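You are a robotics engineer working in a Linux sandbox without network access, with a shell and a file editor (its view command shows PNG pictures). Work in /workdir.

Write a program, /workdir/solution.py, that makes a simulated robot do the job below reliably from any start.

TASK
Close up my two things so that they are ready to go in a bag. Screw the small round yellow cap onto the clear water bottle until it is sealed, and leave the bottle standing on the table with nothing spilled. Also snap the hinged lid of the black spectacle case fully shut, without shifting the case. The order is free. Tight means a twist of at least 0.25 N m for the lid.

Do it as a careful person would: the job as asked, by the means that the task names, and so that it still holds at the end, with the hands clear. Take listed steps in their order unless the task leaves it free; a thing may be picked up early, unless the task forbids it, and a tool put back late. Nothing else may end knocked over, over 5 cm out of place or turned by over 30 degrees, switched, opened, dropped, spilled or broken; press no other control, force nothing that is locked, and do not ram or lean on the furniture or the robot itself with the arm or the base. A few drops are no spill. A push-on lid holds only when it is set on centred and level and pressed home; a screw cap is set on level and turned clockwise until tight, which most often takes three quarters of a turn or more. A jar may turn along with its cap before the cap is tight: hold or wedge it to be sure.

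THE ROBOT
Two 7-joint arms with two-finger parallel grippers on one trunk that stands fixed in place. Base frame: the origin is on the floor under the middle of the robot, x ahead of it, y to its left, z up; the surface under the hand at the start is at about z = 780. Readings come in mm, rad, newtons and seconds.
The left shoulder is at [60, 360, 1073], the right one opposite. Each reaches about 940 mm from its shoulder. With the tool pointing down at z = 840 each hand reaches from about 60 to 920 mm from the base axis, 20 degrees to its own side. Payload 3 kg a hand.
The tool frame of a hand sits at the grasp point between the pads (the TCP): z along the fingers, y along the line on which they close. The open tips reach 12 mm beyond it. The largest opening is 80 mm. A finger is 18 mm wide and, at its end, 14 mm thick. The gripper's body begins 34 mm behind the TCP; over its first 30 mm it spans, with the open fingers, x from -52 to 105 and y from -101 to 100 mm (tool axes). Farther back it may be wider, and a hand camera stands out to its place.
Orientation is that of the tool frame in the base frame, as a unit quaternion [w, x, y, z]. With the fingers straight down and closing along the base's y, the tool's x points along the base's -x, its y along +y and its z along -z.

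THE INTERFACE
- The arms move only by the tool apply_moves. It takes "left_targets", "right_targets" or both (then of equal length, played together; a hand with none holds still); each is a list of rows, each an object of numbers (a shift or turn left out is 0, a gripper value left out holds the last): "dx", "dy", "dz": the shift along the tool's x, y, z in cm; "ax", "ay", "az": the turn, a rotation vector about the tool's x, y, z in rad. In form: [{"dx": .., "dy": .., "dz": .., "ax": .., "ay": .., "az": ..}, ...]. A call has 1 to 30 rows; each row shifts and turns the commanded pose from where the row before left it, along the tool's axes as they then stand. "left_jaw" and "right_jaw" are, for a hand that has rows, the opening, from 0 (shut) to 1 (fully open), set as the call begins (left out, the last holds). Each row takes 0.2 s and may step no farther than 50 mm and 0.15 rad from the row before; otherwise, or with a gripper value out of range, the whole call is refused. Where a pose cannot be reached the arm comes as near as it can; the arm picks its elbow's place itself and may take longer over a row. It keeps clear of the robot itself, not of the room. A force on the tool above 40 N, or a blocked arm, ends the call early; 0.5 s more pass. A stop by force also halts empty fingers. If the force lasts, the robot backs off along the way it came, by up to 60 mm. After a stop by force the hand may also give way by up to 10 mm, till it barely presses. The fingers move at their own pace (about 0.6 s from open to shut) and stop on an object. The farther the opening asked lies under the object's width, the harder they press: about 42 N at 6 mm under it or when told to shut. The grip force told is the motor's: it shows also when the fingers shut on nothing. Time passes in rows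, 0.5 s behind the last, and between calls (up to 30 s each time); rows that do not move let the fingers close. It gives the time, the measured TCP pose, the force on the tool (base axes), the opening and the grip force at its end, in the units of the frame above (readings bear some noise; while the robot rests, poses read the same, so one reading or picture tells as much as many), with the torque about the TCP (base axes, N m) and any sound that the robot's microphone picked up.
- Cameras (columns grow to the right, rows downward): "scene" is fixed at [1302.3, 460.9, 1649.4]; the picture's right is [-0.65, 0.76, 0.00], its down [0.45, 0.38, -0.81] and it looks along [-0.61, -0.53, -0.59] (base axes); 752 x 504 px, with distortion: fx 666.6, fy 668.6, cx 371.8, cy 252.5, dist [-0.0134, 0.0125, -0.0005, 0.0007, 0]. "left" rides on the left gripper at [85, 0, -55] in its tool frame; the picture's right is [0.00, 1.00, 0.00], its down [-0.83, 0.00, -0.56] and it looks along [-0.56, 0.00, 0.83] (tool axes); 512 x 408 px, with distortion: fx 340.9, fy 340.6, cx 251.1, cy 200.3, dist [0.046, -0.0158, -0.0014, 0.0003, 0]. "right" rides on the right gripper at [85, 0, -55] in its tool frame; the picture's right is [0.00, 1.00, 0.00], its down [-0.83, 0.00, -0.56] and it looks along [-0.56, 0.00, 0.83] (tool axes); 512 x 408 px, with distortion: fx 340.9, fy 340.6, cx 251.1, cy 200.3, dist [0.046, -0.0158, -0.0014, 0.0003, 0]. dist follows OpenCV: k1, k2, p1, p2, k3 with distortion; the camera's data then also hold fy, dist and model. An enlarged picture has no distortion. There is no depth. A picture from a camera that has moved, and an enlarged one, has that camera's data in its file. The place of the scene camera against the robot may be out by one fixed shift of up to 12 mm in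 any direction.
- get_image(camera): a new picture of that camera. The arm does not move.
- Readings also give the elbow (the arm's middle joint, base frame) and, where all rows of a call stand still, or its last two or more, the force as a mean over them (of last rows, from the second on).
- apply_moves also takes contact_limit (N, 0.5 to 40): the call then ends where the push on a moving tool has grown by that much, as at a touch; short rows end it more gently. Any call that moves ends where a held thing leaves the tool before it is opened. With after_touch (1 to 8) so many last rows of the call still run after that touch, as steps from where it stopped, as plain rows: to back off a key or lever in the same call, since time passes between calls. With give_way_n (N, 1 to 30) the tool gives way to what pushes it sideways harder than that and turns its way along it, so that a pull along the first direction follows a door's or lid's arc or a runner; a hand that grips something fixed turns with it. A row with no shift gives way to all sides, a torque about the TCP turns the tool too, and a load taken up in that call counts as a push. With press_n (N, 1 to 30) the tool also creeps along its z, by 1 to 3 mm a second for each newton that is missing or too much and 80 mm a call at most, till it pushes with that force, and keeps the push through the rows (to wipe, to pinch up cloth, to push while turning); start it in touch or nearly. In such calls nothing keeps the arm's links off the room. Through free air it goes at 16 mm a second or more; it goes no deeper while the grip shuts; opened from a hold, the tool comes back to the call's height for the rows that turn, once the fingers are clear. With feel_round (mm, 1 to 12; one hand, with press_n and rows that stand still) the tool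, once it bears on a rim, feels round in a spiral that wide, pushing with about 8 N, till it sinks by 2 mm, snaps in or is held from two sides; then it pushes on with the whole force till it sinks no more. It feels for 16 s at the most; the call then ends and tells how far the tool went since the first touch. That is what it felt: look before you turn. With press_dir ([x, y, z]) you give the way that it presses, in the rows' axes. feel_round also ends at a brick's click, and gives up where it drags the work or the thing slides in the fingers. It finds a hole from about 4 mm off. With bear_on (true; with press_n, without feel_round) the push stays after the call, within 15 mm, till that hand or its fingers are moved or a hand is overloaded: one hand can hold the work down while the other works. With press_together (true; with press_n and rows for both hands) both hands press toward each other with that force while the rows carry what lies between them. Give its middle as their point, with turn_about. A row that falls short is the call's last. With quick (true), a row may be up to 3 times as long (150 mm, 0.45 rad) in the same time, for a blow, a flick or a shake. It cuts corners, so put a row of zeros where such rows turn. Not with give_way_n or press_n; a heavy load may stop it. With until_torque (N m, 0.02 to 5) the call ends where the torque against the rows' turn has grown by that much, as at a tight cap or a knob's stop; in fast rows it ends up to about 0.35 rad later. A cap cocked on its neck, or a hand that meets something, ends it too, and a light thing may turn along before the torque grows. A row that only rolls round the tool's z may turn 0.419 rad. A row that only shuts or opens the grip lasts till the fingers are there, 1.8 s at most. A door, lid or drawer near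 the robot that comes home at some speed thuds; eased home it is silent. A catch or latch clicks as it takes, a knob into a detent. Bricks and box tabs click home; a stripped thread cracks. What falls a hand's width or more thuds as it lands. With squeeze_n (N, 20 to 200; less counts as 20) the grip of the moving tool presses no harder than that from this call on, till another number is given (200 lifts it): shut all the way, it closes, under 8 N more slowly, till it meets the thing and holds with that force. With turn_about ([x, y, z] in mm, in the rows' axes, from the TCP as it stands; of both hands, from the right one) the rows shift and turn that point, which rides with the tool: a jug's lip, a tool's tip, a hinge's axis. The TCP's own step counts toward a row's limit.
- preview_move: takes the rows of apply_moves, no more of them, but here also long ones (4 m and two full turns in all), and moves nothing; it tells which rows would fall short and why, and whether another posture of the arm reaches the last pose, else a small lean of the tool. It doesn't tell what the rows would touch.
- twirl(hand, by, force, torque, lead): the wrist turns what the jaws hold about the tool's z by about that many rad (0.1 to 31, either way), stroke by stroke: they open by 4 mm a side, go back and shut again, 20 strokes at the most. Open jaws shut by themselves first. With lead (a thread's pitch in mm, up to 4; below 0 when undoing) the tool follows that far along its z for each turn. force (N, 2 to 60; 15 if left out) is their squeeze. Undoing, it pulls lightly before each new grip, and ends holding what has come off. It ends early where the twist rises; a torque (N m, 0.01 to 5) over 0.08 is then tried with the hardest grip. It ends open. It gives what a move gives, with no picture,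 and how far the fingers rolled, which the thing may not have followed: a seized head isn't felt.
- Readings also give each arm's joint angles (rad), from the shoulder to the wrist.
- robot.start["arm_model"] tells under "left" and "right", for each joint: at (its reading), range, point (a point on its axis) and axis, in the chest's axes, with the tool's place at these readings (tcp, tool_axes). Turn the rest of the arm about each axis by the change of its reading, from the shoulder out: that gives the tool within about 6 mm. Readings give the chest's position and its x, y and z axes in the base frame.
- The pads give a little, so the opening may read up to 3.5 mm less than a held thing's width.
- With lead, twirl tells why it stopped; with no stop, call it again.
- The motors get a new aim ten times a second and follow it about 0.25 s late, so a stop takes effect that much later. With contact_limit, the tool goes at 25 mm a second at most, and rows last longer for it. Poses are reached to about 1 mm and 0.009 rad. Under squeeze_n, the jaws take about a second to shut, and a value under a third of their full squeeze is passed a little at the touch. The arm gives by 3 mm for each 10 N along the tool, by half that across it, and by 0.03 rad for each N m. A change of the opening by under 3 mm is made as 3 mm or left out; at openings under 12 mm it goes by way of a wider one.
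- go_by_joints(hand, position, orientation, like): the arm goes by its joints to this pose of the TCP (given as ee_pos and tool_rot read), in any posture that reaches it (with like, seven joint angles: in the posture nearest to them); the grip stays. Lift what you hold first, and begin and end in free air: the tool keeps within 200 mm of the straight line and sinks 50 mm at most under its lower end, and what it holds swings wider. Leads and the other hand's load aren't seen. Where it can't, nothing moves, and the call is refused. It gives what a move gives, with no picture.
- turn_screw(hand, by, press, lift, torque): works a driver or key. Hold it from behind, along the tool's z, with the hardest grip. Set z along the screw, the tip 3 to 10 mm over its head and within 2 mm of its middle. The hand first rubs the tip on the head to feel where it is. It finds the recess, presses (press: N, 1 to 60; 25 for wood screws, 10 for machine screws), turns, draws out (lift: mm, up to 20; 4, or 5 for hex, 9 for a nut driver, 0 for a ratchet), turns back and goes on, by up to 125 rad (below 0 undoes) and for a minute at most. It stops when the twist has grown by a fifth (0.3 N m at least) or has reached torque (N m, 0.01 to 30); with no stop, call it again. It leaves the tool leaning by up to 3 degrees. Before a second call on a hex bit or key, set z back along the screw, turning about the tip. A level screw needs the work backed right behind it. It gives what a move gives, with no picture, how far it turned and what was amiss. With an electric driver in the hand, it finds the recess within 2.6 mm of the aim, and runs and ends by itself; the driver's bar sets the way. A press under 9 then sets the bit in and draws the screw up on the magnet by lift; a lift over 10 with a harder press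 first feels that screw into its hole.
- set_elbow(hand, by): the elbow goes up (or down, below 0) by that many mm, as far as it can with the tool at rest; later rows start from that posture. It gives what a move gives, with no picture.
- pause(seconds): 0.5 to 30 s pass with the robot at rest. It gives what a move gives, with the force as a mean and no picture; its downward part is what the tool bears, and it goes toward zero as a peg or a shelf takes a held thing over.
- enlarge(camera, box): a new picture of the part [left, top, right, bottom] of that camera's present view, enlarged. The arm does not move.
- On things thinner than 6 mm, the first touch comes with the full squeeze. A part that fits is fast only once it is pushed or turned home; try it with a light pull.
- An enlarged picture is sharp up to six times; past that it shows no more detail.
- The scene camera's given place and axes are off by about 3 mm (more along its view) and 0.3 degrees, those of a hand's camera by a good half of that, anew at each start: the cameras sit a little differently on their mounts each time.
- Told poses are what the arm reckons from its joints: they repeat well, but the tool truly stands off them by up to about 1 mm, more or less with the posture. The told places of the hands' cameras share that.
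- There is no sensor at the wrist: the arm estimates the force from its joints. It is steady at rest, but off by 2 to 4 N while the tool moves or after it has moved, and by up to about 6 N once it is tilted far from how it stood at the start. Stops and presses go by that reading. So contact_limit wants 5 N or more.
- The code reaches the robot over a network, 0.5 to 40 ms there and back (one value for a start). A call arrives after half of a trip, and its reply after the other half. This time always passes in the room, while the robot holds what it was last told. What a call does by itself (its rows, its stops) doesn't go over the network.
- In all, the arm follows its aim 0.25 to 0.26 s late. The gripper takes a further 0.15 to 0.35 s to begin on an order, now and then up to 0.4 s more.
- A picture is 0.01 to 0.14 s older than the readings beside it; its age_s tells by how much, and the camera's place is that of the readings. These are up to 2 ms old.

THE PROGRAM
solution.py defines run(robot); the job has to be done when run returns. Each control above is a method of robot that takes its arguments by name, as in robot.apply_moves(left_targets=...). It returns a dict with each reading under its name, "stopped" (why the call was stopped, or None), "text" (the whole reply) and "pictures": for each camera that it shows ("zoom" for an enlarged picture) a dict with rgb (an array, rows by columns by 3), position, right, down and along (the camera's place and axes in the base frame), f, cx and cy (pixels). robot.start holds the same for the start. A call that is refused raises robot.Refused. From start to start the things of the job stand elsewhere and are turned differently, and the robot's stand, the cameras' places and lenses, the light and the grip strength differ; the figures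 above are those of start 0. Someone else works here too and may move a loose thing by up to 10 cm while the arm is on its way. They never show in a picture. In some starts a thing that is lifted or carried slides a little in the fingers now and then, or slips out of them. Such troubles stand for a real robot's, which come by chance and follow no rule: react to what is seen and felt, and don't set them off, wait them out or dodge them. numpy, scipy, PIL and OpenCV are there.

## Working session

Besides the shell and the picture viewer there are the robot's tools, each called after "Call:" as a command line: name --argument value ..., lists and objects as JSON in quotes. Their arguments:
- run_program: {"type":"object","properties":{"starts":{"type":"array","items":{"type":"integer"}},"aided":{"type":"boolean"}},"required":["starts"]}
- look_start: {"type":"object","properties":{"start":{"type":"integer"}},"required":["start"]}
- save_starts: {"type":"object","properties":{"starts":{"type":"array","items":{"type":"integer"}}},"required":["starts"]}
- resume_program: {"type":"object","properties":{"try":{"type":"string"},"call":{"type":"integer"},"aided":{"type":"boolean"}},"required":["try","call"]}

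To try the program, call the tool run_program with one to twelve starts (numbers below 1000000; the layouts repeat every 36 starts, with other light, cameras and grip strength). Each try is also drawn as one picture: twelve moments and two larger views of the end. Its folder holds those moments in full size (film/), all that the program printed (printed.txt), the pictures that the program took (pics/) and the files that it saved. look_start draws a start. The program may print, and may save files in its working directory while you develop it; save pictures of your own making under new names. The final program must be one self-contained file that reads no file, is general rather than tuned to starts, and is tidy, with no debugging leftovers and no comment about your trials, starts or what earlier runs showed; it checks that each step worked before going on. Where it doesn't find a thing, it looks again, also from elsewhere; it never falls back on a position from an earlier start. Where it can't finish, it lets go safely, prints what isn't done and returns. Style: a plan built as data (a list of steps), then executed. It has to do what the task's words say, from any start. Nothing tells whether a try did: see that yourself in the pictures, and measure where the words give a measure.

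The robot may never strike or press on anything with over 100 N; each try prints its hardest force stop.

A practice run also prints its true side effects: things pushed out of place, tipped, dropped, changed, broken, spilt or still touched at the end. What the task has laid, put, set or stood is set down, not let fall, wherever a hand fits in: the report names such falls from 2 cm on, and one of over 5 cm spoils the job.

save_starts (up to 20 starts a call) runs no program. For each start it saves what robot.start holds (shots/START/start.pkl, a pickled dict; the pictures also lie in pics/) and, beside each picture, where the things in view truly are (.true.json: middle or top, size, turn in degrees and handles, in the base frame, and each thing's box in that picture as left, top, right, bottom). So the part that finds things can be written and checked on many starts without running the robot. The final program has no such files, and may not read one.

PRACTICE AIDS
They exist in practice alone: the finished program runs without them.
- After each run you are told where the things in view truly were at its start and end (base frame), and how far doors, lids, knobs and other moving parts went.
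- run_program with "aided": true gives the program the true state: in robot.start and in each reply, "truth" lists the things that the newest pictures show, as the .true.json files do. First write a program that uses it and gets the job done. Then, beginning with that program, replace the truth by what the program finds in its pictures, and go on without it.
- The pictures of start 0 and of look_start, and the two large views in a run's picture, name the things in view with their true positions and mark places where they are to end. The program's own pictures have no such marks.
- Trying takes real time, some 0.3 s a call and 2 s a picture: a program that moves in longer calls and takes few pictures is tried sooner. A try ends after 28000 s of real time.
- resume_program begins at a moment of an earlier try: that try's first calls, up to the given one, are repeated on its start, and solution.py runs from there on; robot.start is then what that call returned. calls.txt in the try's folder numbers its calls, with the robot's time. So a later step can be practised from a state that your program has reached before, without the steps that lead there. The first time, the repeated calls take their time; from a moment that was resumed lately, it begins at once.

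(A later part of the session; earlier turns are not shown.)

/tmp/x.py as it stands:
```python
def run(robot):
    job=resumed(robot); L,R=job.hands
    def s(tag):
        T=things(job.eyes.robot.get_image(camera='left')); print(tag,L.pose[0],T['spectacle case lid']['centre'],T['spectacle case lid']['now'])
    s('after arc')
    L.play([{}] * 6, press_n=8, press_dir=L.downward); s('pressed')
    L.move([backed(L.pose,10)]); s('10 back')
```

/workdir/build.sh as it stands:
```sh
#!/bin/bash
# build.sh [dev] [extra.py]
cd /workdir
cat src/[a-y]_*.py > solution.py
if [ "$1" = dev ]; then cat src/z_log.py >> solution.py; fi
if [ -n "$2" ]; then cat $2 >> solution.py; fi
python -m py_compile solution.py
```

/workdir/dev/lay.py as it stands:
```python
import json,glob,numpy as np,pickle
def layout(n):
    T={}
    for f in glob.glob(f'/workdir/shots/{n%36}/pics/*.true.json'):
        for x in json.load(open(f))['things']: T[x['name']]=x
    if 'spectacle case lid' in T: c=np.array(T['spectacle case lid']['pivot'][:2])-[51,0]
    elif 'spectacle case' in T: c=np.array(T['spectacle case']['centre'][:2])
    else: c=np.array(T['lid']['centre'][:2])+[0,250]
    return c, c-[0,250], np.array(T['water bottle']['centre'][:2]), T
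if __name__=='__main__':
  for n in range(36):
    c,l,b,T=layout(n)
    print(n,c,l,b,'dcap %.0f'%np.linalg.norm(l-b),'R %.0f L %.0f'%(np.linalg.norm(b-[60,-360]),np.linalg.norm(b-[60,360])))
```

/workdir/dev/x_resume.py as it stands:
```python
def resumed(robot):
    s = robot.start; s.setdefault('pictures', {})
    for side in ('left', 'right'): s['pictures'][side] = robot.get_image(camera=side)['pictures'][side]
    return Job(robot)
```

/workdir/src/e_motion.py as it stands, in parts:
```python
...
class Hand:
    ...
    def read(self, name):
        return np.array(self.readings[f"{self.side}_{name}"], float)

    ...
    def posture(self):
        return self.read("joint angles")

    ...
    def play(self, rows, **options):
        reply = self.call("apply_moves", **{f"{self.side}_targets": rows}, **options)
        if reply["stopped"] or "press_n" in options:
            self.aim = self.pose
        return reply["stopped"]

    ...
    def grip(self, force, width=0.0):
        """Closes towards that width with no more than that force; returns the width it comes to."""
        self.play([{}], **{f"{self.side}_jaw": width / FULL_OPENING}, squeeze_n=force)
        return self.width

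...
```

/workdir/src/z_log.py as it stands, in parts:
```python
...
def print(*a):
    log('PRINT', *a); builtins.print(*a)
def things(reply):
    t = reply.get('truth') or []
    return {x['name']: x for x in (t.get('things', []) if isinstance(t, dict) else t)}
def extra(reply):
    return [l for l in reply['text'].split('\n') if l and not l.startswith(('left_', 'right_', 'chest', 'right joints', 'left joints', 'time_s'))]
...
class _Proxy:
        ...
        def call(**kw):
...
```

```bash
cd /workdir; cat src/z_log.py; cat dev/x_hold.py dev/x_resume.py dev/sm.py; ls runs/047_start1015 runs/047_start1015/pics | head -150
```

```text
# ---------------------------------------------------------------- DEV
import builtins, pickle
np.set_printoptions(precision=1, suppress=True, linewidth=200)
_log = open('log.txt', 'w')
def log(*a):
    _log.write(' '.join(str(x) for x in a) + '\n'); _log.flush()
def print(*a):
    log('PRINT', *a); builtins.print(*a)
def things(reply):
    t = reply.get('truth') or []
    return {x['name']: x for x in (t.get('things', []) if isinstance(t, dict) else t)}
def extra(reply):
    return [l for l in reply['text'].split('\n') if l and not l.startswith(('left_', 'right_', 'chest', 'right joints', 'left joints', 'time_s'))]
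_sag = sag
def sag(*a):
    r = _sag(*a); log('     sag', r if r is None else round(r, 1)); return r
_drift = Job.case_drift
def _d(*a):
    r = _drift(*a); log('     drift', r[:2]); return r
Job.case_drift = _d
_call = Hand.call
def _logged(self, name, **kw):
    try: r = _call(self, name, **kw)
    except Setback as e:
        log('  !!', e); raise
    log('  %6.1f' % r['time_s'], self.side[0], name, {k: (len(v) if 'targets' in k else v) for k, v in kw.items() if k not in ('position', 'orientation', 'like', 'hand')},
        'tcp', self.pose[0], 'w', self.width, 'g', self.read('grip_force'), 'F', self.read('ft_force'), 'q', np.round(self.posture, 2).tolist(), *extra(r))
    return r
Hand.call = _logged
import time as _time, traceback
def _truth(reply):
    T = things(reply); o = []
    for n, k in (('water bottle', 'B'), ('lid', 'cap'), ('spectacle case', 'case'), ('spectacle case lid', 'L')):
        if n in T: o.append('%s %s' % (k, [T[n][a] for a in ('centre', 'yaw', 'tilt', 'now') if a in T[n]]))
    return ' '.join(o)
_look = Job.look
def _l(self, *a):
    t = _time.process_time(); r = _look(self, *a)
    log('  LOOK', a, 'missing', r[1], 'case', self.case and np.array(self.case) / [1, 1, DEG, DEG], 'bottle', self.bottle, 'cap', self.cap and np.array(self.cap) / [1, 1, 1, DEG, DEG], 'cpu %.1f' % (_time.process_time() - t))
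    return r
Job.look = _l
_elook = Eyes.look
def _el(self, hand):
    r = self.robot.get_image(camera=hand.side)
    if r.get('truth'): log('     truth', hand.side[0], _truth(r))
    return self.develop(hand, r['pictures'][hand.side])
Eyes.look = _el
def _wrap(step):
    def act(job):
        log('STEP', step.words); _now[0] = step.words; t = _time.process_time()
        try: step.act(job)
        finally: log('  cpu %.1f' % (_time.process_time() - t))
    return step._replace(act=act)
PLAN = [_wrap(s) for s in PLAN]

class _Proxy:
    def __init__(self, robot):
        self._r, self.n, self.start, self.Refused = robot, 0, robot.start, robot.Refused
        self.recs, self.T = [], {}
    def __getattr__(self, name):
        def call(**kw):
            self.n += 1
            r = getattr(self._r, name)(**kw)
            if r.get('truth'): self.T.update(things(r))
            if name in ('get_image', 'enlarge'):
                self.recs.append(dict(n=self.n, name=name, cam=kw['camera'], step=_now[0], truth={k: self.T[k] for k in ('water bottle', 'lid', 'spectacle case', 'spectacle case lid') if k in self.T},
                                      fresh=list(things(r)), hands={h.side: (h.pose, h.width, h.posture) for h in _job[0].hands} if _job else None))
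                pickle.dump(self.recs, open('recs.pkl', 'wb'))
            return r
        return call
_job, _now = [], ['']
_init = Job.__init__
def _i(self, robot):
    _init(self, _Proxy(robot)); _job.append(self)
Job.__init__ = _i
def run(robot):
    job=resumed(robot); L,R=job.hands; b=st(job,'start'); RL=L.pose[1]; RR=R.pose[1]
    for k in range(N):
        c=np.array(b['centre'][:2]) 
        L.open(74); 
        if L.width<72: st(job,'STUCK'); return
        if k:
            R.move([(point(c,997.5),RR)],step=10); R.grip(25); R.move([(R.aim[0],RR@rot([0,0,.09]))]); R.open(52); R.move([(R.aim[0],RR)])
        L.move([backed((point(c,BODY_GRIP),RL),D)],step=10)
        for w in (57,55):
            L.grip(20,w)
            if L.read('grip_force')>9: break
            L.open(74)
        r=job.eyes.robot.get_image(camera='left'); b0=things(r)['water bottle']; z0=(np.array(b0['centre'])-L.pose[0])@L.pose[1][:,2]; w0,g0=L.width,L.read('grip_force')
        ok=R.twirl(8.0,torque=TQ)
        r=job.eyes.robot.get_image(camera='left'); b=things(r)['water bottle']; z=(np.array(b['centre'])-L.pose[0])@L.pose[1][:,2]
        print(k,ok,'z %.0f>%.0f w %.1f>%.1f g %.0f>%.0f yaw %.0f %+.0f'%(z0,z,w0,L.width,g0,L.read('grip_force'),b0['yaw'],b['yaw']-b0['yaw']))
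def resumed(robot):
    s = robot.start; s.setdefault('pictures', {})
    for side in ('left', 'right'): s['pictures'][side] = robot.get_image(camera=side)['pictures'][side]
    return Job(robot)
import sys,re,glob,pickle,numpy as np
sys.path.insert(0,'/workdir/dev')
from lay import layout
for d in sorted(glob.glob(f'/workdir/runs/{sys.argv[1]}_start*'),key=lambda d:int(d.split('start')[-1])):
    n=int(d.split('start')[-1]); L=open(d+'/log.txt').read().splitlines(); c,cap,b,T=layout(n%36)
    o=[]; step=''
    for l in L:
        if l.startswith('STEP'): step=l[5:]
        m=re.search(r'cap \[ *(\S+) +(\S+) +(\S+) +(\S+) +([^\]\s]+) *\]',l)
        if 'LOOK' in l and m and step.startswith(('set the cap','screw')): o.append('z%.1f'%float(m.group(3))+('' if float(m.group(5))==0 else 'askew'))
        if 'twirl' in l: o.append('tw '+l.split()[1]+' '+' '.join(re.findall(r'rolled: (\S+)',l))+(' T' if 'torque asked' in l else ' '+l[-50:]))
        if 'feel_round' in l: o.append('feel')
        if 'heard' in l: o.append(step[:5]+':'+l.split('heard:')[1].strip()[:30])
        if step=='hold the bottle' and 'squeeze_n' in l: o.append('h'+'/'.join(re.search(r' w (\S+) g (\S+)',l).groups()))
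        if 'squeeze_n' in l and step.startswith(('make room','put the')): o.append('carry-'+l.split()[1])
        if l.startswith('PRINT') and 'is sealed and' not in l: o.append('['+l[6:]+']')
    try:
        R=pickle.load(open(d+'/recs.pkl','rb')); S={}
        for r in R:
            for k in ('spectacle case','spectacle case lid'):
                if k in r['fresh']: S.setdefault(r['step'][:9],{})[k]=r['truth'][k]
        e=[(s,np.round(np.array(v['spectacle case']['centre'][:2])-c[:2],1).tolist(),v['spectacle case'].get('yaw')) for s,v in S.items() if 'spectacle case' in v and s in ('bring the','snap the ','check the')]
        if len(sys.argv)>2: o.append(str(e))
    except Exception as e: o.append(repr(e))
    print(n,f'L{n%36}',*o)
runs/047_start1015:
calls.txt
film
film.png
log.txt
pics
printed.txt
recs.pkl
solution.py

runs/047_start1015/pics:
000_left.json
000_left.png
000_right.json
000_right.png
000_scene.json
000_scene.png
003_left.json
003_left.png
004_right.json
004_right.png
005_zoom.json
005_zoom.png
006_zoom.json
006_zoom.png
007_zoom.json
007_zoom.png
011_left.json
011_left.png
012_right.json
012_right.png
013_zoom.json
013_zoom.png
014_zoom.json
014_zoom.png
015_zoom.json
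015_zoom.png
017_left.json
017_left.png
018_right.json
018_right.png
019_zoom.json
019_zoom.png
023_left.json
023_left.png
026_left.json
026_left.png
029_left.json
029_left.png
031_left.json
031_left.png
033_left.json
033_left.png
035_left.json
035_left.png
037_left.json
037_left.png
040_left.json
040_left.png
042_left.json
042_left.png
044_left.json
044_left.png
046_left.json
046_left.png
051_left.json
051_left.png
052_right.json
052_right.png
053_zoom.json
053_zoom.png
059_left.json
059_left.png
060_right.json
060_right.png
061_zoom.json
061_zoom.png
064_left.json
064_left.png
065_right.json
065_right.png
074_left.json
074_left.png
075_right.json
075_right.png
078_left.json
078_left.png
079_right.json
079_right.png
080_zoom.json
080_zoom.png
083_left.json
083_left.png
084_right.json
084_right.png
087_left.json
087_left.png
090_left.json
090_left.png
092_left.json
092_left.png
096_left.json
096_left.png
102_left.json
102_left.png
103_right.json
103_right.png
107_left.json
107_left.png
108_right.json
108_right.png
109_zoom.json
109_zoom.png
110_zoom.json
110_zoom.png
112_left.json
112_left.png
113_right.json
113_right.png
114_zoom.json
114_zoom.png
120_left.json
120_left.png
121_right.json
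121_right.png
122_zoom.json
122_zoom.png
123_zoom.json
123_zoom.png
125_left.json
125_left.png
126_right.json
126_right.png
127_zoom.json
127_zoom.png
129_zoom.json
129_zoom.png
138_left.json
138_left.png
139_right.json
139_right.png
140_zoom.json
140_zoom.png
141_zoom.json
141_zoom.png
142_zoom.json
142_zoom.png
145_left.json
145_left.png
146_right.json
```

```bash
cd /workdir; cut -c1-220 runs/047_start1015/log.txt | tail -120
```

```text
     truth r B [[726.0, -136.0, 886.0], 179.0, 0] L [[790.0, 260.0, 817.0], -0.0]
  LOOK ('case',) missing [] case [790.3 262.4  -1.   -0.9] bottle [ 727.3 -135.4] cap [789.5  11.  786.5   0.    0. ] cpu 0.1
  cpu 0.9
STEP make room for the bottle
  cpu 0.4
STEP hold the bottle
   100.1 l apply_moves {'left_targets': 1, 'left_jaw': 1.0} tcp [ 450.1  274.6 1300.1] w 80.0 g 0.1 F [-0.3  0.2 -0.8] q [0.22, -0.57, -0.02, 2.08, 0.04, 1.46, -0.3]
   103.7 l go_by_joints {} tcp [ 663.5 -135.5 1067.6] w 80.0 g 0.2 F [-2.9 -2.2 -1.4] q [0.76, 0.55, 0.09, 1.69, -2.1, 1.04, -0.78]
     truth l B [[726.0, -136.0, 886.0], 179.0, 0] cap [[790.0, 11.0, 786.0], -90.0, 0] L [[790.0, 260.0, 817.0], -0.0]
     truth r B [[726.0, -136.0, 886.0], 179.0, 0] cap [[790.0, 11.0, 786.0], -90.0, 0] L [[790.0, 260.0, 817.0], -0.0]
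  LOOK ('bottle', 'case', 'cap') missing ['case'] case [790.3 262.4  -1.   -0.9] bottle [ 727.  -138.2] cap [790.9   9.8 786.5   0.    0. ] cpu 0.4
   106.1 l apply_moves {'left_targets': 7} tcp [ 663.9 -138.   878.8] w 80.0 g 0.1 F [-2.4 -3.8 -0.6] q [0.79, 0.9, 0.08, 1.58, -2.22, 1.18, -0.55]
     truth l B [[726.0, -136.0, 886.0], 179.0, 0] cap [[790.0, 11.0, 786.0], -90.0, 0] case [[790.0, 260.0, 790.0], -91.0, 0] L [[790.0, 260.0, 817.0], -0.0]
     truth r B [[726.0, -136.0, 886.0], 179.0, 0] cap [[790.0, 11.0, 786.0], -90.0, 0] case [[790.0, 260.0, 790.0], -91.0, 0] L [[790.0, 260.0, 817.0], -0.0]
  LOOK ('bottle',) missing [] case [790.3 262.4  -1.   -0.9] bottle [ 727.2 -135.5] cap [790.9   9.8 786.5   0.    0. ] cpu 0.1
   107.6 l apply_moves {'left_targets': 4} tcp [ 718.9 -138.2  877.5] w 80.0 g 0.1 F [-2.8 -3.1 -1.7] q [0.74, 1.01, 0.06, 1.37, -2.24, 1.08, -0.61]
   109.2 l apply_moves {'left_targets': 1, 'left_jaw': 0.7125, 'squeeze_n': 20} tcp [ 719.1 -138.1  877.8] w 59.5 g 11.4 F [-3.2 -1.9 -0.7] q [0.74, 1.01, 0.06, 1.37, -2.24, 1.08, -0.61]
  cpu 0.9
STEP bring the cap
   110.3 r apply_moves {'right_targets': 1, 'right_jaw': 0.65} tcp [ 449.9 -275.1 1299.9] w 52.1 g 0.0 F [-0.4 -1.   0.3] q [0.22, -0.57, -0.02, 2.08, 0.04, 1.46, -0.3]
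   113.4 r go_by_joints {} tcp [ 778.6    8.5 1067.8] w 52.1 g 0.2 F [ 1.1 -0.5 -0.4] q [0.52, 0.84, -0.05, 0.86, -0.04, 1.25, 0.38]
     truth l B [[726.0, -137.0, 887.0], 179.0, 0] cap [[790.0, 11.0, 786.0], -90.0, 0] case [[790.0, 260.0, 790.0], -91.0, 0] L [[790.0, 260.0, 817.0], -0.0]
     truth r B [[726.0, -137.0, 887.0], 179.0, 0] cap [[790.0, 11.0, 786.0], -90.0, 0] case [[790.0, 260.0, 790.0], -91.0, 0] L [[790.0, 260.0, 817.0], -0.0]
  LOOK ('cap', 'case') missing ['case'] case [790.3 262.4  -1.   -0.9] bottle [ 727.  -138.2] cap [789.   10.8 786.5   0.    0. ] cpu 0.3
   116.0 r apply_moves {'right_targets': 8} tcp [776.2   9.9 850.5] w 52.1 g 0.1 F [ 0.8 -0.4 -0.5] q [0.52, 1.0, -0.04, 1.14, -0.05, 0.8, 0.41]
     truth l B [[726.0, -137.0, 887.0], 179.0, 0] cap [[790.0, 11.0, 786.0], -90.0, 0] case [[790.0, 260.0, 790.0], -91.0, 0] L [[790.0, 260.0, 817.0], -0.0]
     truth r B [[726.0, -137.0, 887.0], 179.0, 0] cap [[790.0, 11.0, 786.0], -90.0, 0] case [[790.0, 260.0, 790.0], -91.0, 0] L [[790.0, 260.0, 817.0], -0.0]
  LOOK ('cap',) missing [] case [790.3 262.4  -1.   -0.9] bottle [ 727.  -138.2] cap [789.5  10.9 786.5 180.  180. ] cpu 0.3
  cpu 0.8
PRINT Could not bring the cap: the cap doesn't lie as it did.
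   117.5 r apply_moves {'right_targets': 1, 'right_jaw': 1.0} tcp [776.3   9.6 849.5] w 80.0 g 0.1 F [ 1.5 -0.7 -0.4] q [0.52, 1.0, -0.04, 1.14, -0.05, 0.8, 0.41]
   119.5 r apply_moves {'right_targets': 7} tcp [ 763.9    7.8 1068.4] w 80.0 g 0.0 F [ 0.4 -1.8  0.5] q [0.52, 0.74, -0.04, 1.04, -0.05, 1.16, 0.39]
   120.6 l apply_moves {'left_targets': 1, 'left_jaw': 1.0} tcp [ 718.9 -138.1  877.7] w 80.0 g 0.0 F [-3.6 -2.9 -1.7] q [0.74, 1.01, 0.06, 1.37, -2.24, 1.08, -0.61]
   122.8 l apply_moves {'left_targets': 8} tcp [ 664.2 -137.9 1068.6] w 80.0 g 0.1 F [-2.9 -3.2 -2. ] q [0.75, 0.55, 0.1, 1.68, -2.11, 1.03, -0.78]
STEP find the things
   125.7 r go_by_joints {} tcp [ 449.5 -275.2 1300.3] w 80.0 g 0.0 F [0.7 0.1 0.2] q [0.67, -0.62, -0.32, 2.08, -0.17, 1.47, -0.11]
   129.3 l go_by_joints {} tcp [ 449.7  275.3 1300.2] w 80.0 g 0.1 F [-0.6 -0.6 -0.5] q [0.23, -0.57, -0.03, 2.08, 0.04, 1.46, -0.3]
     truth l B [[726.0, -137.0, 886.0], 179.0, 0] L [[790.0, 260.0, 817.0], -0.0]
     truth r B [[726.0, -137.0, 886.0], 179.0, 0] L [[790.0, 260.0, 817.0], -0.0]
  LOOK ('bottle', 'case', 'cap') missing [] case [791.  261.9  -0.8  -1.5] bottle [ 727.1 -137.1] cap [789.   11.9 786.5 360.    0. ] cpu 0.4
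  cpu 0.5
STEP make room to work
  cpu 0.4
STEP make room for the bottle
  cpu 0.4
STEP hold the bottle
   131.8 l apply_moves {'left_targets': 1, 'left_jaw': 1.0} tcp [ 449.8  275.  1299.8] w 80.0 g 0.0 F [-0.4 -0.7 -0.8] q [0.23, -0.57, -0.03, 2.08, 0.04, 1.46, -0.3]
   135.4 l go_by_joints {} tcp [ 663.4 -137.4 1067.6] w 80.0 g 0.0 F [-3.1 -3.  -2. ] q [0.76, 0.55, 0.09, 1.68, -2.11, 1.04, -0.78]
     truth l B [[726.0, -137.0, 886.0], 179.0, 0] cap [[790.0, 11.0, 786.0], -90.0, 0] L [[790.0, 260.0, 817.0], -0.0]
     truth r B [[726.0, -137.0, 886.0], 179.0, 0] cap [[790.0, 11.0, 786.0], -90.0, 0] L [[790.0, 260.0, 817.0], -0.0]
  LOOK ('bottle', 'case', 'cap') missing ['case'] case [791.  261.9  -0.8  -1.5] bottle [ 726.4 -138.8] cap [791.2  10.3 786.5 360.    0. ] cpu 0.8
   138.3 l apply_moves {'left_targets': 7} tcp [ 662.7 -138.1  877.9] w 80.0 g 0.1 F [-2.2 -3.3 -0.5] q [0.79, 0.91, 0.08, 1.57, -2.21, 1.19, -0.56]
     truth l B [[726.0, -137.0, 886.0], 179.0, 0] cap [[790.0, 11.0, 786.0], -90.0, 0] case [[790.0, 260.0, 790.0], -91.0, 0] L [[790.0, 260.0, 817.0], -0.0]
     truth r B [[726.0, -137.0, 886.0], 179.0, 0] cap [[790.0, 11.0, 786.0], -90.0, 0] case [[790.0, 260.0, 790.0], -91.0, 0] L [[790.0, 260.0, 817.0], -0.0]
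  LOOK ('bottle',) missing [] case [791.  261.9  -0.8  -1.5] bottle [ 726.9 -137.1] cap [791.2  10.3 786.5 360.    0. ] cpu 0.1
   139.8 l apply_moves {'left_targets': 4} tcp [ 718.2 -138.6  877.4] w 80.0 g 0.0 F [-2.9 -3.3 -1.9] q [0.74, 1.01, 0.06, 1.37, -2.23, 1.09, -0.62]
   141.4 l apply_moves {'left_targets': 1, 'left_jaw': 0.7125, 'squeeze_n': 20} tcp [ 718.2 -138.1  877.3] w 59.5 g 11.0 F [-2.8 -4.6 -2.1] q [0.74, 1.01, 0.06, 1.37, -2.23, 1.09, -0.62]
  cpu 1.4
STEP bring the cap
   142.3 r apply_moves {'right_targets': 1, 'right_jaw': 0.65} tcp [ 449.9 -274.9 1300.1] w 52.1 g 0.1 F [-0.8  0.1  0.2] q [0.67, -0.62, -0.32, 2.08, -0.17, 1.47, -0.11]
   145.5 r go_by_joints {} tcp [ 778.8    9.2 1068.2] w 52.1 g 0.2 F [ 0.6 -0.5 -1.5] q [0.55, 0.84, -0.12, 0.86, 0.01, 1.25, 0.36]
     truth l B [[726.0, -136.0, 887.0], 179.0, 0] cap [[790.0, 11.0, 786.0], -90.0, 0] case [[790.0, 260.0, 790.0], -91.0, 0] L [[790.0, 260.0, 817.0], -0.0]
     truth r B [[726.0, -136.0, 887.0], 179.0, 0] cap [[790.0, 11.0, 786.0], -90.0, 0] case [[790.0, 260.0, 790.0], -91.0, 0] L [[790.0, 260.0, 817.0], -0.0]
  LOOK ('cap', 'case') missing ['case'] case [791.  261.9  -0.8  -1.5] bottle [ 726.4 -138.8] cap [789.3  11.1 786.5 360.    0. ] cpu 0.3
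   148.1 r apply_moves {'right_targets': 8} tcp [776.6   9.9 849.6] w 52.1 g 0.1 F [0.7 0.1 1. ] q [0.52, 1.01, -0.06, 1.13, -0.04, 0.8, 0.4]
     truth l B [[726.0, -137.0, 887.0], 179.0, 0] cap [[790.0, 11.0, 786.0], -90.0, 0] case [[790.0, 260.0, 790.0], -91.0, 0] L [[790.0, 260.0, 817.0], -0.0]
     truth r B [[726.0, -137.0, 887.0], 179.0, 0] cap [[790.0, 11.0, 786.0], -90.0, 0] case [[790.0, 260.0, 790.0], -91.0, 0] L [[790.0, 260.0, 817.0], -0.0]
  LOOK ('cap',) missing [] case [791.  261.9  -0.8  -1.5] bottle [ 726.4 -138.8] cap [789.8  11.  786.5 360.    0. ] cpu 0.3
   149.9 r apply_moves {'right_targets': 5} tcp [788.6  11.3 796.6] w 52.1 g 0.1 F [1.4 0.9 1.3] q [0.51, 1.17, -0.05, 0.97, -0.03, 0.8, 0.4]
   151.5 r apply_moves {'right_targets': 1, 'right_jaw': 0.0, 'squeeze_n': 25} tcp [788.   11.6 795.8] w 30.8 g 22.5 F [ 1.1 -0.4  1.4] q [0.51, 1.17, -0.05, 0.97, -0.03, 0.8, 0.39]
     truth r B [[726.0, -136.0, 887.0], 179.0, 0] cap [[790.0, 11.0, 787.0], -90.0, 0] case [[790.0, 260.0, 790.0], -91.0, 0] L [[790.0, 260.0, 817.0], -0.0]
   154.4 r apply_moves {'right_targets': 11} tcp [ 724.  -139.3 1012. ] w 30.8 g 22.0 F [ 0.4 -0.8  1. ] q [0.43, 0.42, -0.11, 1.7, -0.04, 0.83, 0.38]
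  cpu 0.8
STEP set the cap on the neck
     truth r B [[726.0, -137.0, 887.0], 179.0, 0] cap [[726.0, -139.0, 1003.0], -99.0, 0] case [[790.0, 260.0, 790.0], -91.0, 0] L [[790.0, 260.0, 817.0], -0.0]
     sag -0.2
   155.7 r apply_moves {'right_targets': 3} tcp [ 722.7 -137.6 1009.3] w 30.8 g 22.8 F [ 1.4 -1.4  1.2] q [0.43, 0.42, -0.11, 1.71, -0.04, 0.82, 0.39]
   157.8 r apply_moves {'right_targets': 8, 'press_n': 8, 'press_dir': [0.20791169081775931, 1.3576981348103116e-18, 0.9781476007338057]} tcp [ 723.7 -136.5 1002.3] w 30.8 g 22.5 F [-0.2  0.2  8.2] q [0.43, 0.43, -0.1, 1
   159.3 r apply_moves {'right_targets': 1, 'right_jaw': 0.65} tcp [ 723.9 -136.4 1002.2] w 51.7 g 0.1 F [-0.4 -0.4  1. ] q [0.43, 0.43, -0.1, 1.72, -0.03, 0.8, 0.38]
   160.4 r apply_moves {'right_targets': 3} tcp [ 711.5 -137.4 1063.6] w 51.7 g 0.1 F [ 0.2 -0.6 -0.1] q [0.44, 0.33, -0.1, 1.7, -0.04, 0.91, 0.39]
     truth l B [[726.0, -137.0, 887.0], -178.0, 0] cap [[726.0, -137.0, 993.0], -99.0, 0] case [[790.0, 260.0, 790.0], -91.0, 0] L [[790.0, 260.0, 817.0], -0.0]
     truth r B [[726.0, -137.0, 887.0], -178.0, 0] cap [[726.0, -137.0, 993.0], -99.0, 0] case [[790.0, 260.0, 790.0], -91.0, 0] L [[790.0, 260.0, 817.0], -0.0]
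  LOOK ('bottle',) missing [] case [791.  261.9  -0.8  -1.5] bottle [ 725.3 -137.2] cap [ 725.3 -137.2  992.7   33.     0. ] cpu 0.1
  cpu 0.2
STEP screw the cap tight
   161.3 r apply_moves {'right_targets': 1, 'right_jaw': 0.65} tcp [ 711.7 -137.3 1062.8] w 51.7 g 0.2 F [ 0.2 -0.5 -0.1] q [0.43, 0.33, -0.1, 1.7, -0.04, 0.91, 0.39]
   163.7 r go_by_joints {} tcp [ 725.1 -137.4 1067.4] w 51.7 g 0.0 F [ 1.5 -1.2  0.2] q [0.3, 0.5, 0.03, 1.38, -0.01, 1.27, -0.78]
     truth l B [[726.0, -137.0, 887.0], -178.0, 0] cap [[726.0, -137.0, 994.0], -99.0, 0] case [[790.0, 260.0, 790.0], -91.0, 0] L [[790.0, 260.0, 817.0], -0.0]
     truth r B [[726.0, -137.0, 887.0], -178.0, 0] cap [[726.0, -137.0, 994.0], -99.0, 0] case [[790.0, 260.0, 790.0], -91.0, 0] L [[790.0, 260.0, 817.0], -0.0]
  LOOK ('bottle',) missing [] case [791.  261.9  -0.8  -1.5] bottle [ 726.6 -136.2] cap [ 726.6 -136.2  993.1   66.6    0. ] cpu 0.1
   165.4 r apply_moves {'right_targets': 5} tcp [ 727.1 -135.9 1000.9] w 51.7 g 0.1 F [-0.7 -1.3 -0.4] q [0.3, 0.55, 0.03, 1.48, -0.02, 1.12, -0.78]
   166.1 r apply_moves {'right_targets': 1, 'squeeze_n': 200} tcp [ 727.1 -136.1 1000.7] w 51.7 g 0.1 F [-0.4 -1.3 -0.8] q [0.3, 0.55, 0.03, 1.48, -0.02, 1.12, -0.78]
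   216.8 r twirl {'by': 8.0, 'force': 20, 'lead': 3.0, 'torque': 0.44} tcp [ 726.1 -137.   995. ] w 0.0 g 25.4 F [ 1.8 -1.9  1. ] q [0.27, 0.55, 0.07, 1.49, -0.04, 1.1, -0.38] fingers rolled: 5.009 strokes: 5 stopped: th
   217.6 r apply_moves {'right_targets': 1, 'squeeze_n': 200} tcp [ 726.1 -137.   995. ] w 0.0 g 25.5 F [ 1.6 -1.9  0.9] q [0.27, 0.55, 0.07, 1.49, -0.04, 1.1, -0.38]
   219.6 r twirl {'by': 8.0, 'force': 20, 'lead': 3.0, 'torque': 0.34} tcp [ 726.1 -137.   995. ] w 0.0 g 25.4 F [ 1.6 -2.   1.1] q [0.27, 0.55, 0.07, 1.49, -0.04, 1.1, -0.38] fingers rolled: 0.0 strokes: 0 stopped: the 
   220.7 r apply_moves {'right_targets': 3} tcp [ 725.9 -136.5 1068. ] w 0.0 g 25.7 F [ 0.7  0.1 -0.8] q [0.27, 0.5, 0.07, 1.38, -0.04, 1.27, -0.39]
     truth l B [[749.0, -140.0, 887.0], 126.0, 1] cap [[747.0, -140.0, 990.0], -60.0, 1] case [[790.0, 260.0, 790.0], -91.0, 0] L [[790.0, 260.0, 817.0], -0.0]
     truth r B [[754.0, -140.0, 887.0], 126.0, 2] cap [[756.0, -140.0, 991.0], -60.0, 2] case [[790.0, 260.0, 790.0], -91.0, 0] L [[790.0, 260.0, 817.0], -0.0]
  LOOK ('bottle',) missing [] case [791.  261.9  -0.8  -1.5] bottle [ 752.2 -140.8] cap [ 752.2 -140.8  990.1 -148.1    0. ] cpu 0.1
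  cpu 0.8
PRINT Could not screw the cap tight: the cap didn't come down tight.
   222.4 r apply_moves {'right_targets': 1, 'right_jaw': 0.375} tcp [ 726.  -136.5 1067.9] w 30.0 g 0.1 F [ 0.7  0.2 -0.9] q [0.27, 0.5, 0.07, 1.38, -0.04, 1.27, -0.39]
   223.5 l apply_moves {'left_targets': 1, 'left_jaw': 1.0} tcp [ 718.2 -137.9  877.6] w 79.6 g 0.1 F [-2.7 -3.5 -2.1] q [0.74, 1.01, 0.06, 1.37, -2.23, 1.08, -0.61]
   225.7 l apply_moves {'left_targets': 8} tcp [ 664.1 -137.1 1068. ] w 79.6 g 0.0 F [-2.9 -2.7 -3.2] q [0.78, 0.55, 0.07, 1.68, -2.09, 1.03, -0.78]
STEP find the things
  cpu 0.0
PRINT Could not find the things: the left hand has no way to its lookout.
   226.4 l apply_moves {'left_targets': 1, 'left_jaw': 1.0} tcp [ 663.9 -137.2 1068.2] w 79.6 g 0.0 F [-2.7 -2.6 -2.1] q [0.78, 0.55, 0.07, 1.68, -2.09, 1.04, -0.78]
   227.6 r apply_moves {'right_targets': 1, 'right_jaw': 0.75} tcp [ 726.  -136.5 1067.8] w 60.0 g 0.0 F [ 0.7 -0.9  0.1] q [0.27, 0.5, 0.07, 1.38, -0.04, 1.27, -0.39]
STEP find the things
  cpu 0.0
PRINT Could not find the things: the left hand has no way to its lookout.
   228.3 l apply_moves {'left_targets': 1, 'left_jaw': 1.0} tcp [ 663.9 -137.2 1068.2] w 79.6 g 0.1 F [-2.8 -2.7 -2.1] q [0.78, 0.55, 0.07, 1.68, -2.09, 1.04, -0.78]
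   229.4 r apply_moves {'right_targets': 1, 'right_jaw': 1.0} tcp [ 726.  -136.5 1067.8] w 80.0 g 0.0 F [ 0.7 -1.2 -0.2] q [0.27, 0.5, 0.07, 1.38, -0.04, 1.27, -0.39]
STEP find the things
  cpu 0.0
PRINT Could not find the things: the left hand has no way to its lookout.
   230.2 l apply_moves {'left_targets': 1, 'left_jaw': 1.0} tcp [ 663.9 -137.2 1068.2] w 79.6 g 0.1 F [-2.7 -2.5 -2.1] q [0.78, 0.55, 0.07, 1.68, -2.09, 1.04, -0.78]
   230.9 r apply_moves {'right_targets': 1, 'right_jaw': 1.0} tcp [ 726.  -136.5 1067.8] w 80.0 g 0.1 F [ 0.6 -1.  -0.1] q [0.27, 0.5, 0.07, 1.38, -0.04, 1.27, -0.39]
PRINT Not done: the bottle is not sealed; the bottle is not back where it stood.
```

View /workdir/runs/047_start1015/pics/129_zoom.png

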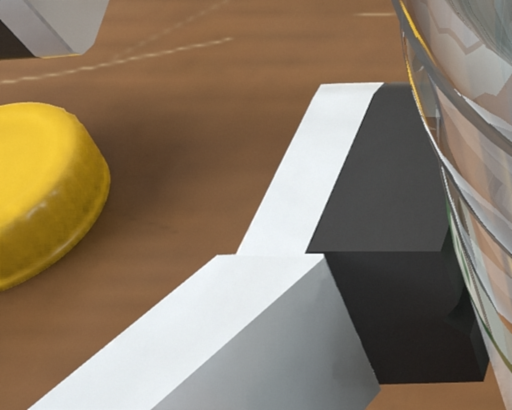

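```bash
cd /workdir; cat runs/047_start1015/calls.txt | sed -n 160,200p; grep twirl runs/047_start1015/log.txt | cut -c180-600; cat dev/vlib.py dev/x_st.py
```

```text
160 159.3 s apply_moves
161 160.4 s apply_moves
162 160.5 s get_image
163 160.5 s get_image
164 160.6 s enlarge
165 161.3 s apply_moves
166 163.7 s go_by_joints
167 163.7 s get_image
168 163.7 s get_image
169 163.8 s enlarge
170 165.4 s apply_moves
171 166.1 s apply_moves
172 216.8 s twirl
173 217.6 s apply_moves
174 219.6 s twirl
175 220.7 s apply_moves
176 220.7 s get_image
177 220.8 s get_image
178 220.8 s enlarge
179 222.4 s apply_moves
180 223.5 s apply_moves
181 225.7 s apply_moves
182 226.4 s apply_moves
183 227.6 s apply_moves
184 228.3 s apply_moves
185 229.4 s apply_moves
186 230.2 s apply_moves
187 230.9 s apply_moves
gers rolled: 5.009 strokes: 5 stopped: the grip shut on nothing
gers rolled: 0.0 strokes: 0 stopped: the jaws are shut, and hold nothing
import sys,pickle,time,json,glob; sys.path.insert(0,'/workdir/dev')
from lay import layout
from util import load
from PIL import Image
for f in ['a_head','b_geom','c_kin','d_vision']: exec(open(f'/workdir/src/{f}.py').read())
np.set_printoptions(precision=1, suppress=True, linewidth=200)
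def draw(view,solids,im=None,k=2,col=(0,255,0)):
    if im is None: im=cv2.resize(np.clip(view.rgb*(0.6+0.4*view.clear[...,None]),0,255).astype(np.uint8),None,fx=k,fy=k,interpolation=cv2.INTER_CUBIC)
    at,n,l=outline(view,solids)
    for p,w in zip(at,l):
        if w>0: cv2.circle(im,(int((p[0]+.5)*k),int((p[1]+.5)*k)),1,col,-1)
    return im
def start_views(n,cal=True):
    s=pickle.load(open(f'/workdir/shots/{n}/start.pkl','rb')); V=[];E=[]
    for h in ('left','right'):
        pose=(np.array(s[h+'_ee_pos']),Rotation.from_quat(np.roll(s[h+'_tool_rot'],-1)).as_matrix())
        p=s['pictures'][h]; g=white_balance(p); e=mount_error(View(p,g),pose,s[h+'_width']); E.append(e)
        V.append(View(p,g,pose[1]@e*cal,finger_screens(pose,80)))
    return V,E
def runview(run,name,side=None,width=80):
    side=side or name.split('_')[1]
    d=f'/workdir/runs/{run}/pics/'
    f0=glob.glob(d+f'000_{side}.png') or sorted(glob.glob(d+f'*_{side}.png'))
    g=white_balance(load(f0[0])); p=load(d+name+'.png')
    scr=[]
    if 'zoom' not in name:
        A=np.array([p['right'],p['down'],p['along']]).T; C=np.array([[0,1,0],unit([-.83,0,-.56]),unit([-.56,0,.83])]).T
        R=A@C.T; scr=finger_screens((p['position']-R@[85,0,-55],R),width)
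    return View(p,g,0,scr)
CAMROT=np.array([[0,1,0],unit([-.83,0,-.56]),unit([-.56,0,.83])]).T
_mounts={}
def toolpose(p):
    R=np.array([p['right'],p['down'],p['along']]).T@CAMROT.T
    return (p['position']-R@[85,0,-55],R)
def mount(run,side):
    if (run,side) not in _mounts:
        p=load(f'/workdir/runs/{run}/pics/000_{side}.png'); g=white_balance(p)
        _mounts[run,side]=mount_error(View(p,g),toolpose(p),80.1),g
    return _mounts[run,side]
def calview(run,name,side=None,width=None,cal=1):
    d=f'/workdir/runs/{run}/pics/'; p=load(d+name+'.png'); parent=p
    if 'zoom' in name:
        k=int(name[:3])
        for f in sorted(glob.glob(d+'*_left.png')+glob.glob(d+'*_right.png'),reverse=True):
            if int(f.split('/')[-1][:3])<k:
                q=json.load(open(f.replace('.png','.json')))
                if np.linalg.norm(np.array(q['position'])-p['position'])<1.5: parent=load(f); side=f.split('_')[-1][:-4]; break
    else: side=name.split('_')[1]
    e,g=mount(run,side); pose=toolpose(parent)
    v=View(p,g,pose[1]@e*cal,finger_screens(pose,width) if width else []); v.pose=pose; v.side=side
    return v
def recs(run):
    R=pickle.load(open(f'/workdir/runs/{run}/recs.pkl','rb'))
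    F=sorted((f for f in glob.glob(f'/workdir/runs/{run}/pics/*.png') if int(f.split('/')[-1].split('_')[0])>0),key=lambda f:int(f.split('/')[-1].split('_')[0]))
    assert len(F)==len(R),(len(F),len(R))
    for r,f in zip(R,F): r['file'],r['run'],r['pic']=f,run,f.split('/')[-1][:-4]
    return R
def recview(r,screens=True):
    e,g=mount(r['run'],r['cam']); pose,width,_=r['hands'][r['cam']]
    return View(load(r['file']),g,pose[1]@e,finger_screens(pose,width) if screens else [])
def crop(r,c,size=36,px_out=200,txt='',solids=None):
    p=load(r['file']); v=recview(r); c=np.array(c,float); px=v.project(c); h=size*v.scale(c)
    if not(0<px[0]<512 and 0<px[1]<408): return None
    k=px_out/(2*h); M=np.array([[k,0,px_out/2-k*px[0]],[0,k,px_out/2-k*px[1]]])
    im=cv2.warpAffine(p['rgb'],M,(px_out,px_out),flags=cv2.INTER_CUBIC)
    if solids:
        at,n,l=outline(v,solids,40)
        for q in at: cv2.circle(im,tuple(np.round(M@[*q,1]).astype(int).tolist()),1,(0,255,0),-1)
    cv2.putText(im,r['run'][-2:]+' '+r['pic']+' '+txt,(2,12),0,.4,(255,0,255)); return im
def sheet(ims,cols=6,out='/tmp/m.png'):
    ims=[i for i in ims if i is not None]
    while len(ims)%cols: ims.append(ims[0]*0)
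    Image.fromarray(np.vstack([np.hstack(ims[i:i+cols]) for i in range(0,len(ims),cols)])).save(out)
def st(job, tag, h=None):
    h=h or job.left; r = job.eyes.robot.get_image(camera=h.side); h.readings.update({k:v for k,v in r.items() if k!='pictures'}); T=things(r); b=T.get('water bottle')
    print(tag, 'w',h.width,'g',h.read('grip_force'),'F',h.read('ft_force'), b and (((np.array(b['centre'])-h.pose[0])@h.pose[1]).round(0).tolist(),b['centre'],b['yaw'],b['tilt']))
    return b
```

```bash
cd /workdir
cat > dev/x_tq.py <<'E'
def tq(job,tag):
    L,R=job.hands; r=job.eyes.robot.get_image(camera='right'); T=things(r); b,c=T.get('water bottle'),T.get('lid')
    print(tag,'tz %.3f'%R.read('torque')[2],'Lz %.2f'%L.read('torque')[2],'Fz',R.read('ft_force'),'roll %.3f'%R.posture[6],'w',R.width,L.width,L.read('grip_force'),b['centre'][:2],b['yaw'],c['centre'][2],c['yaw'])
def run(robot):
    job=resumed(robot); L,R=job.hands; tq(job,'start')
    r=R.call('twirl',hand='right',by=8.0,force=20,lead=3.0); R.aim=R.pose; print(extra(r),r['time_s']); tq(job,'tw')
    for a in (-.3,.1):
        R.play([{'az':a}]); tq(job,'free %.1f'%a)
    R.grip(60); tq(job,'grip')
    for k in range(16):
        R.play([{'az':0.04}]); tq(job,'+%d'%k)
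        if abs(R.read('torque')[2])>.5: break
    for k in range(12):
        R.play([{'az':-0.04}]); tq(job,'-%d'%k)
E
cat dev/x_resume.py dev/x_tq.py > /tmp/x.py; ./build.sh dev /tmp/x.py
```

```text
(no output)
```

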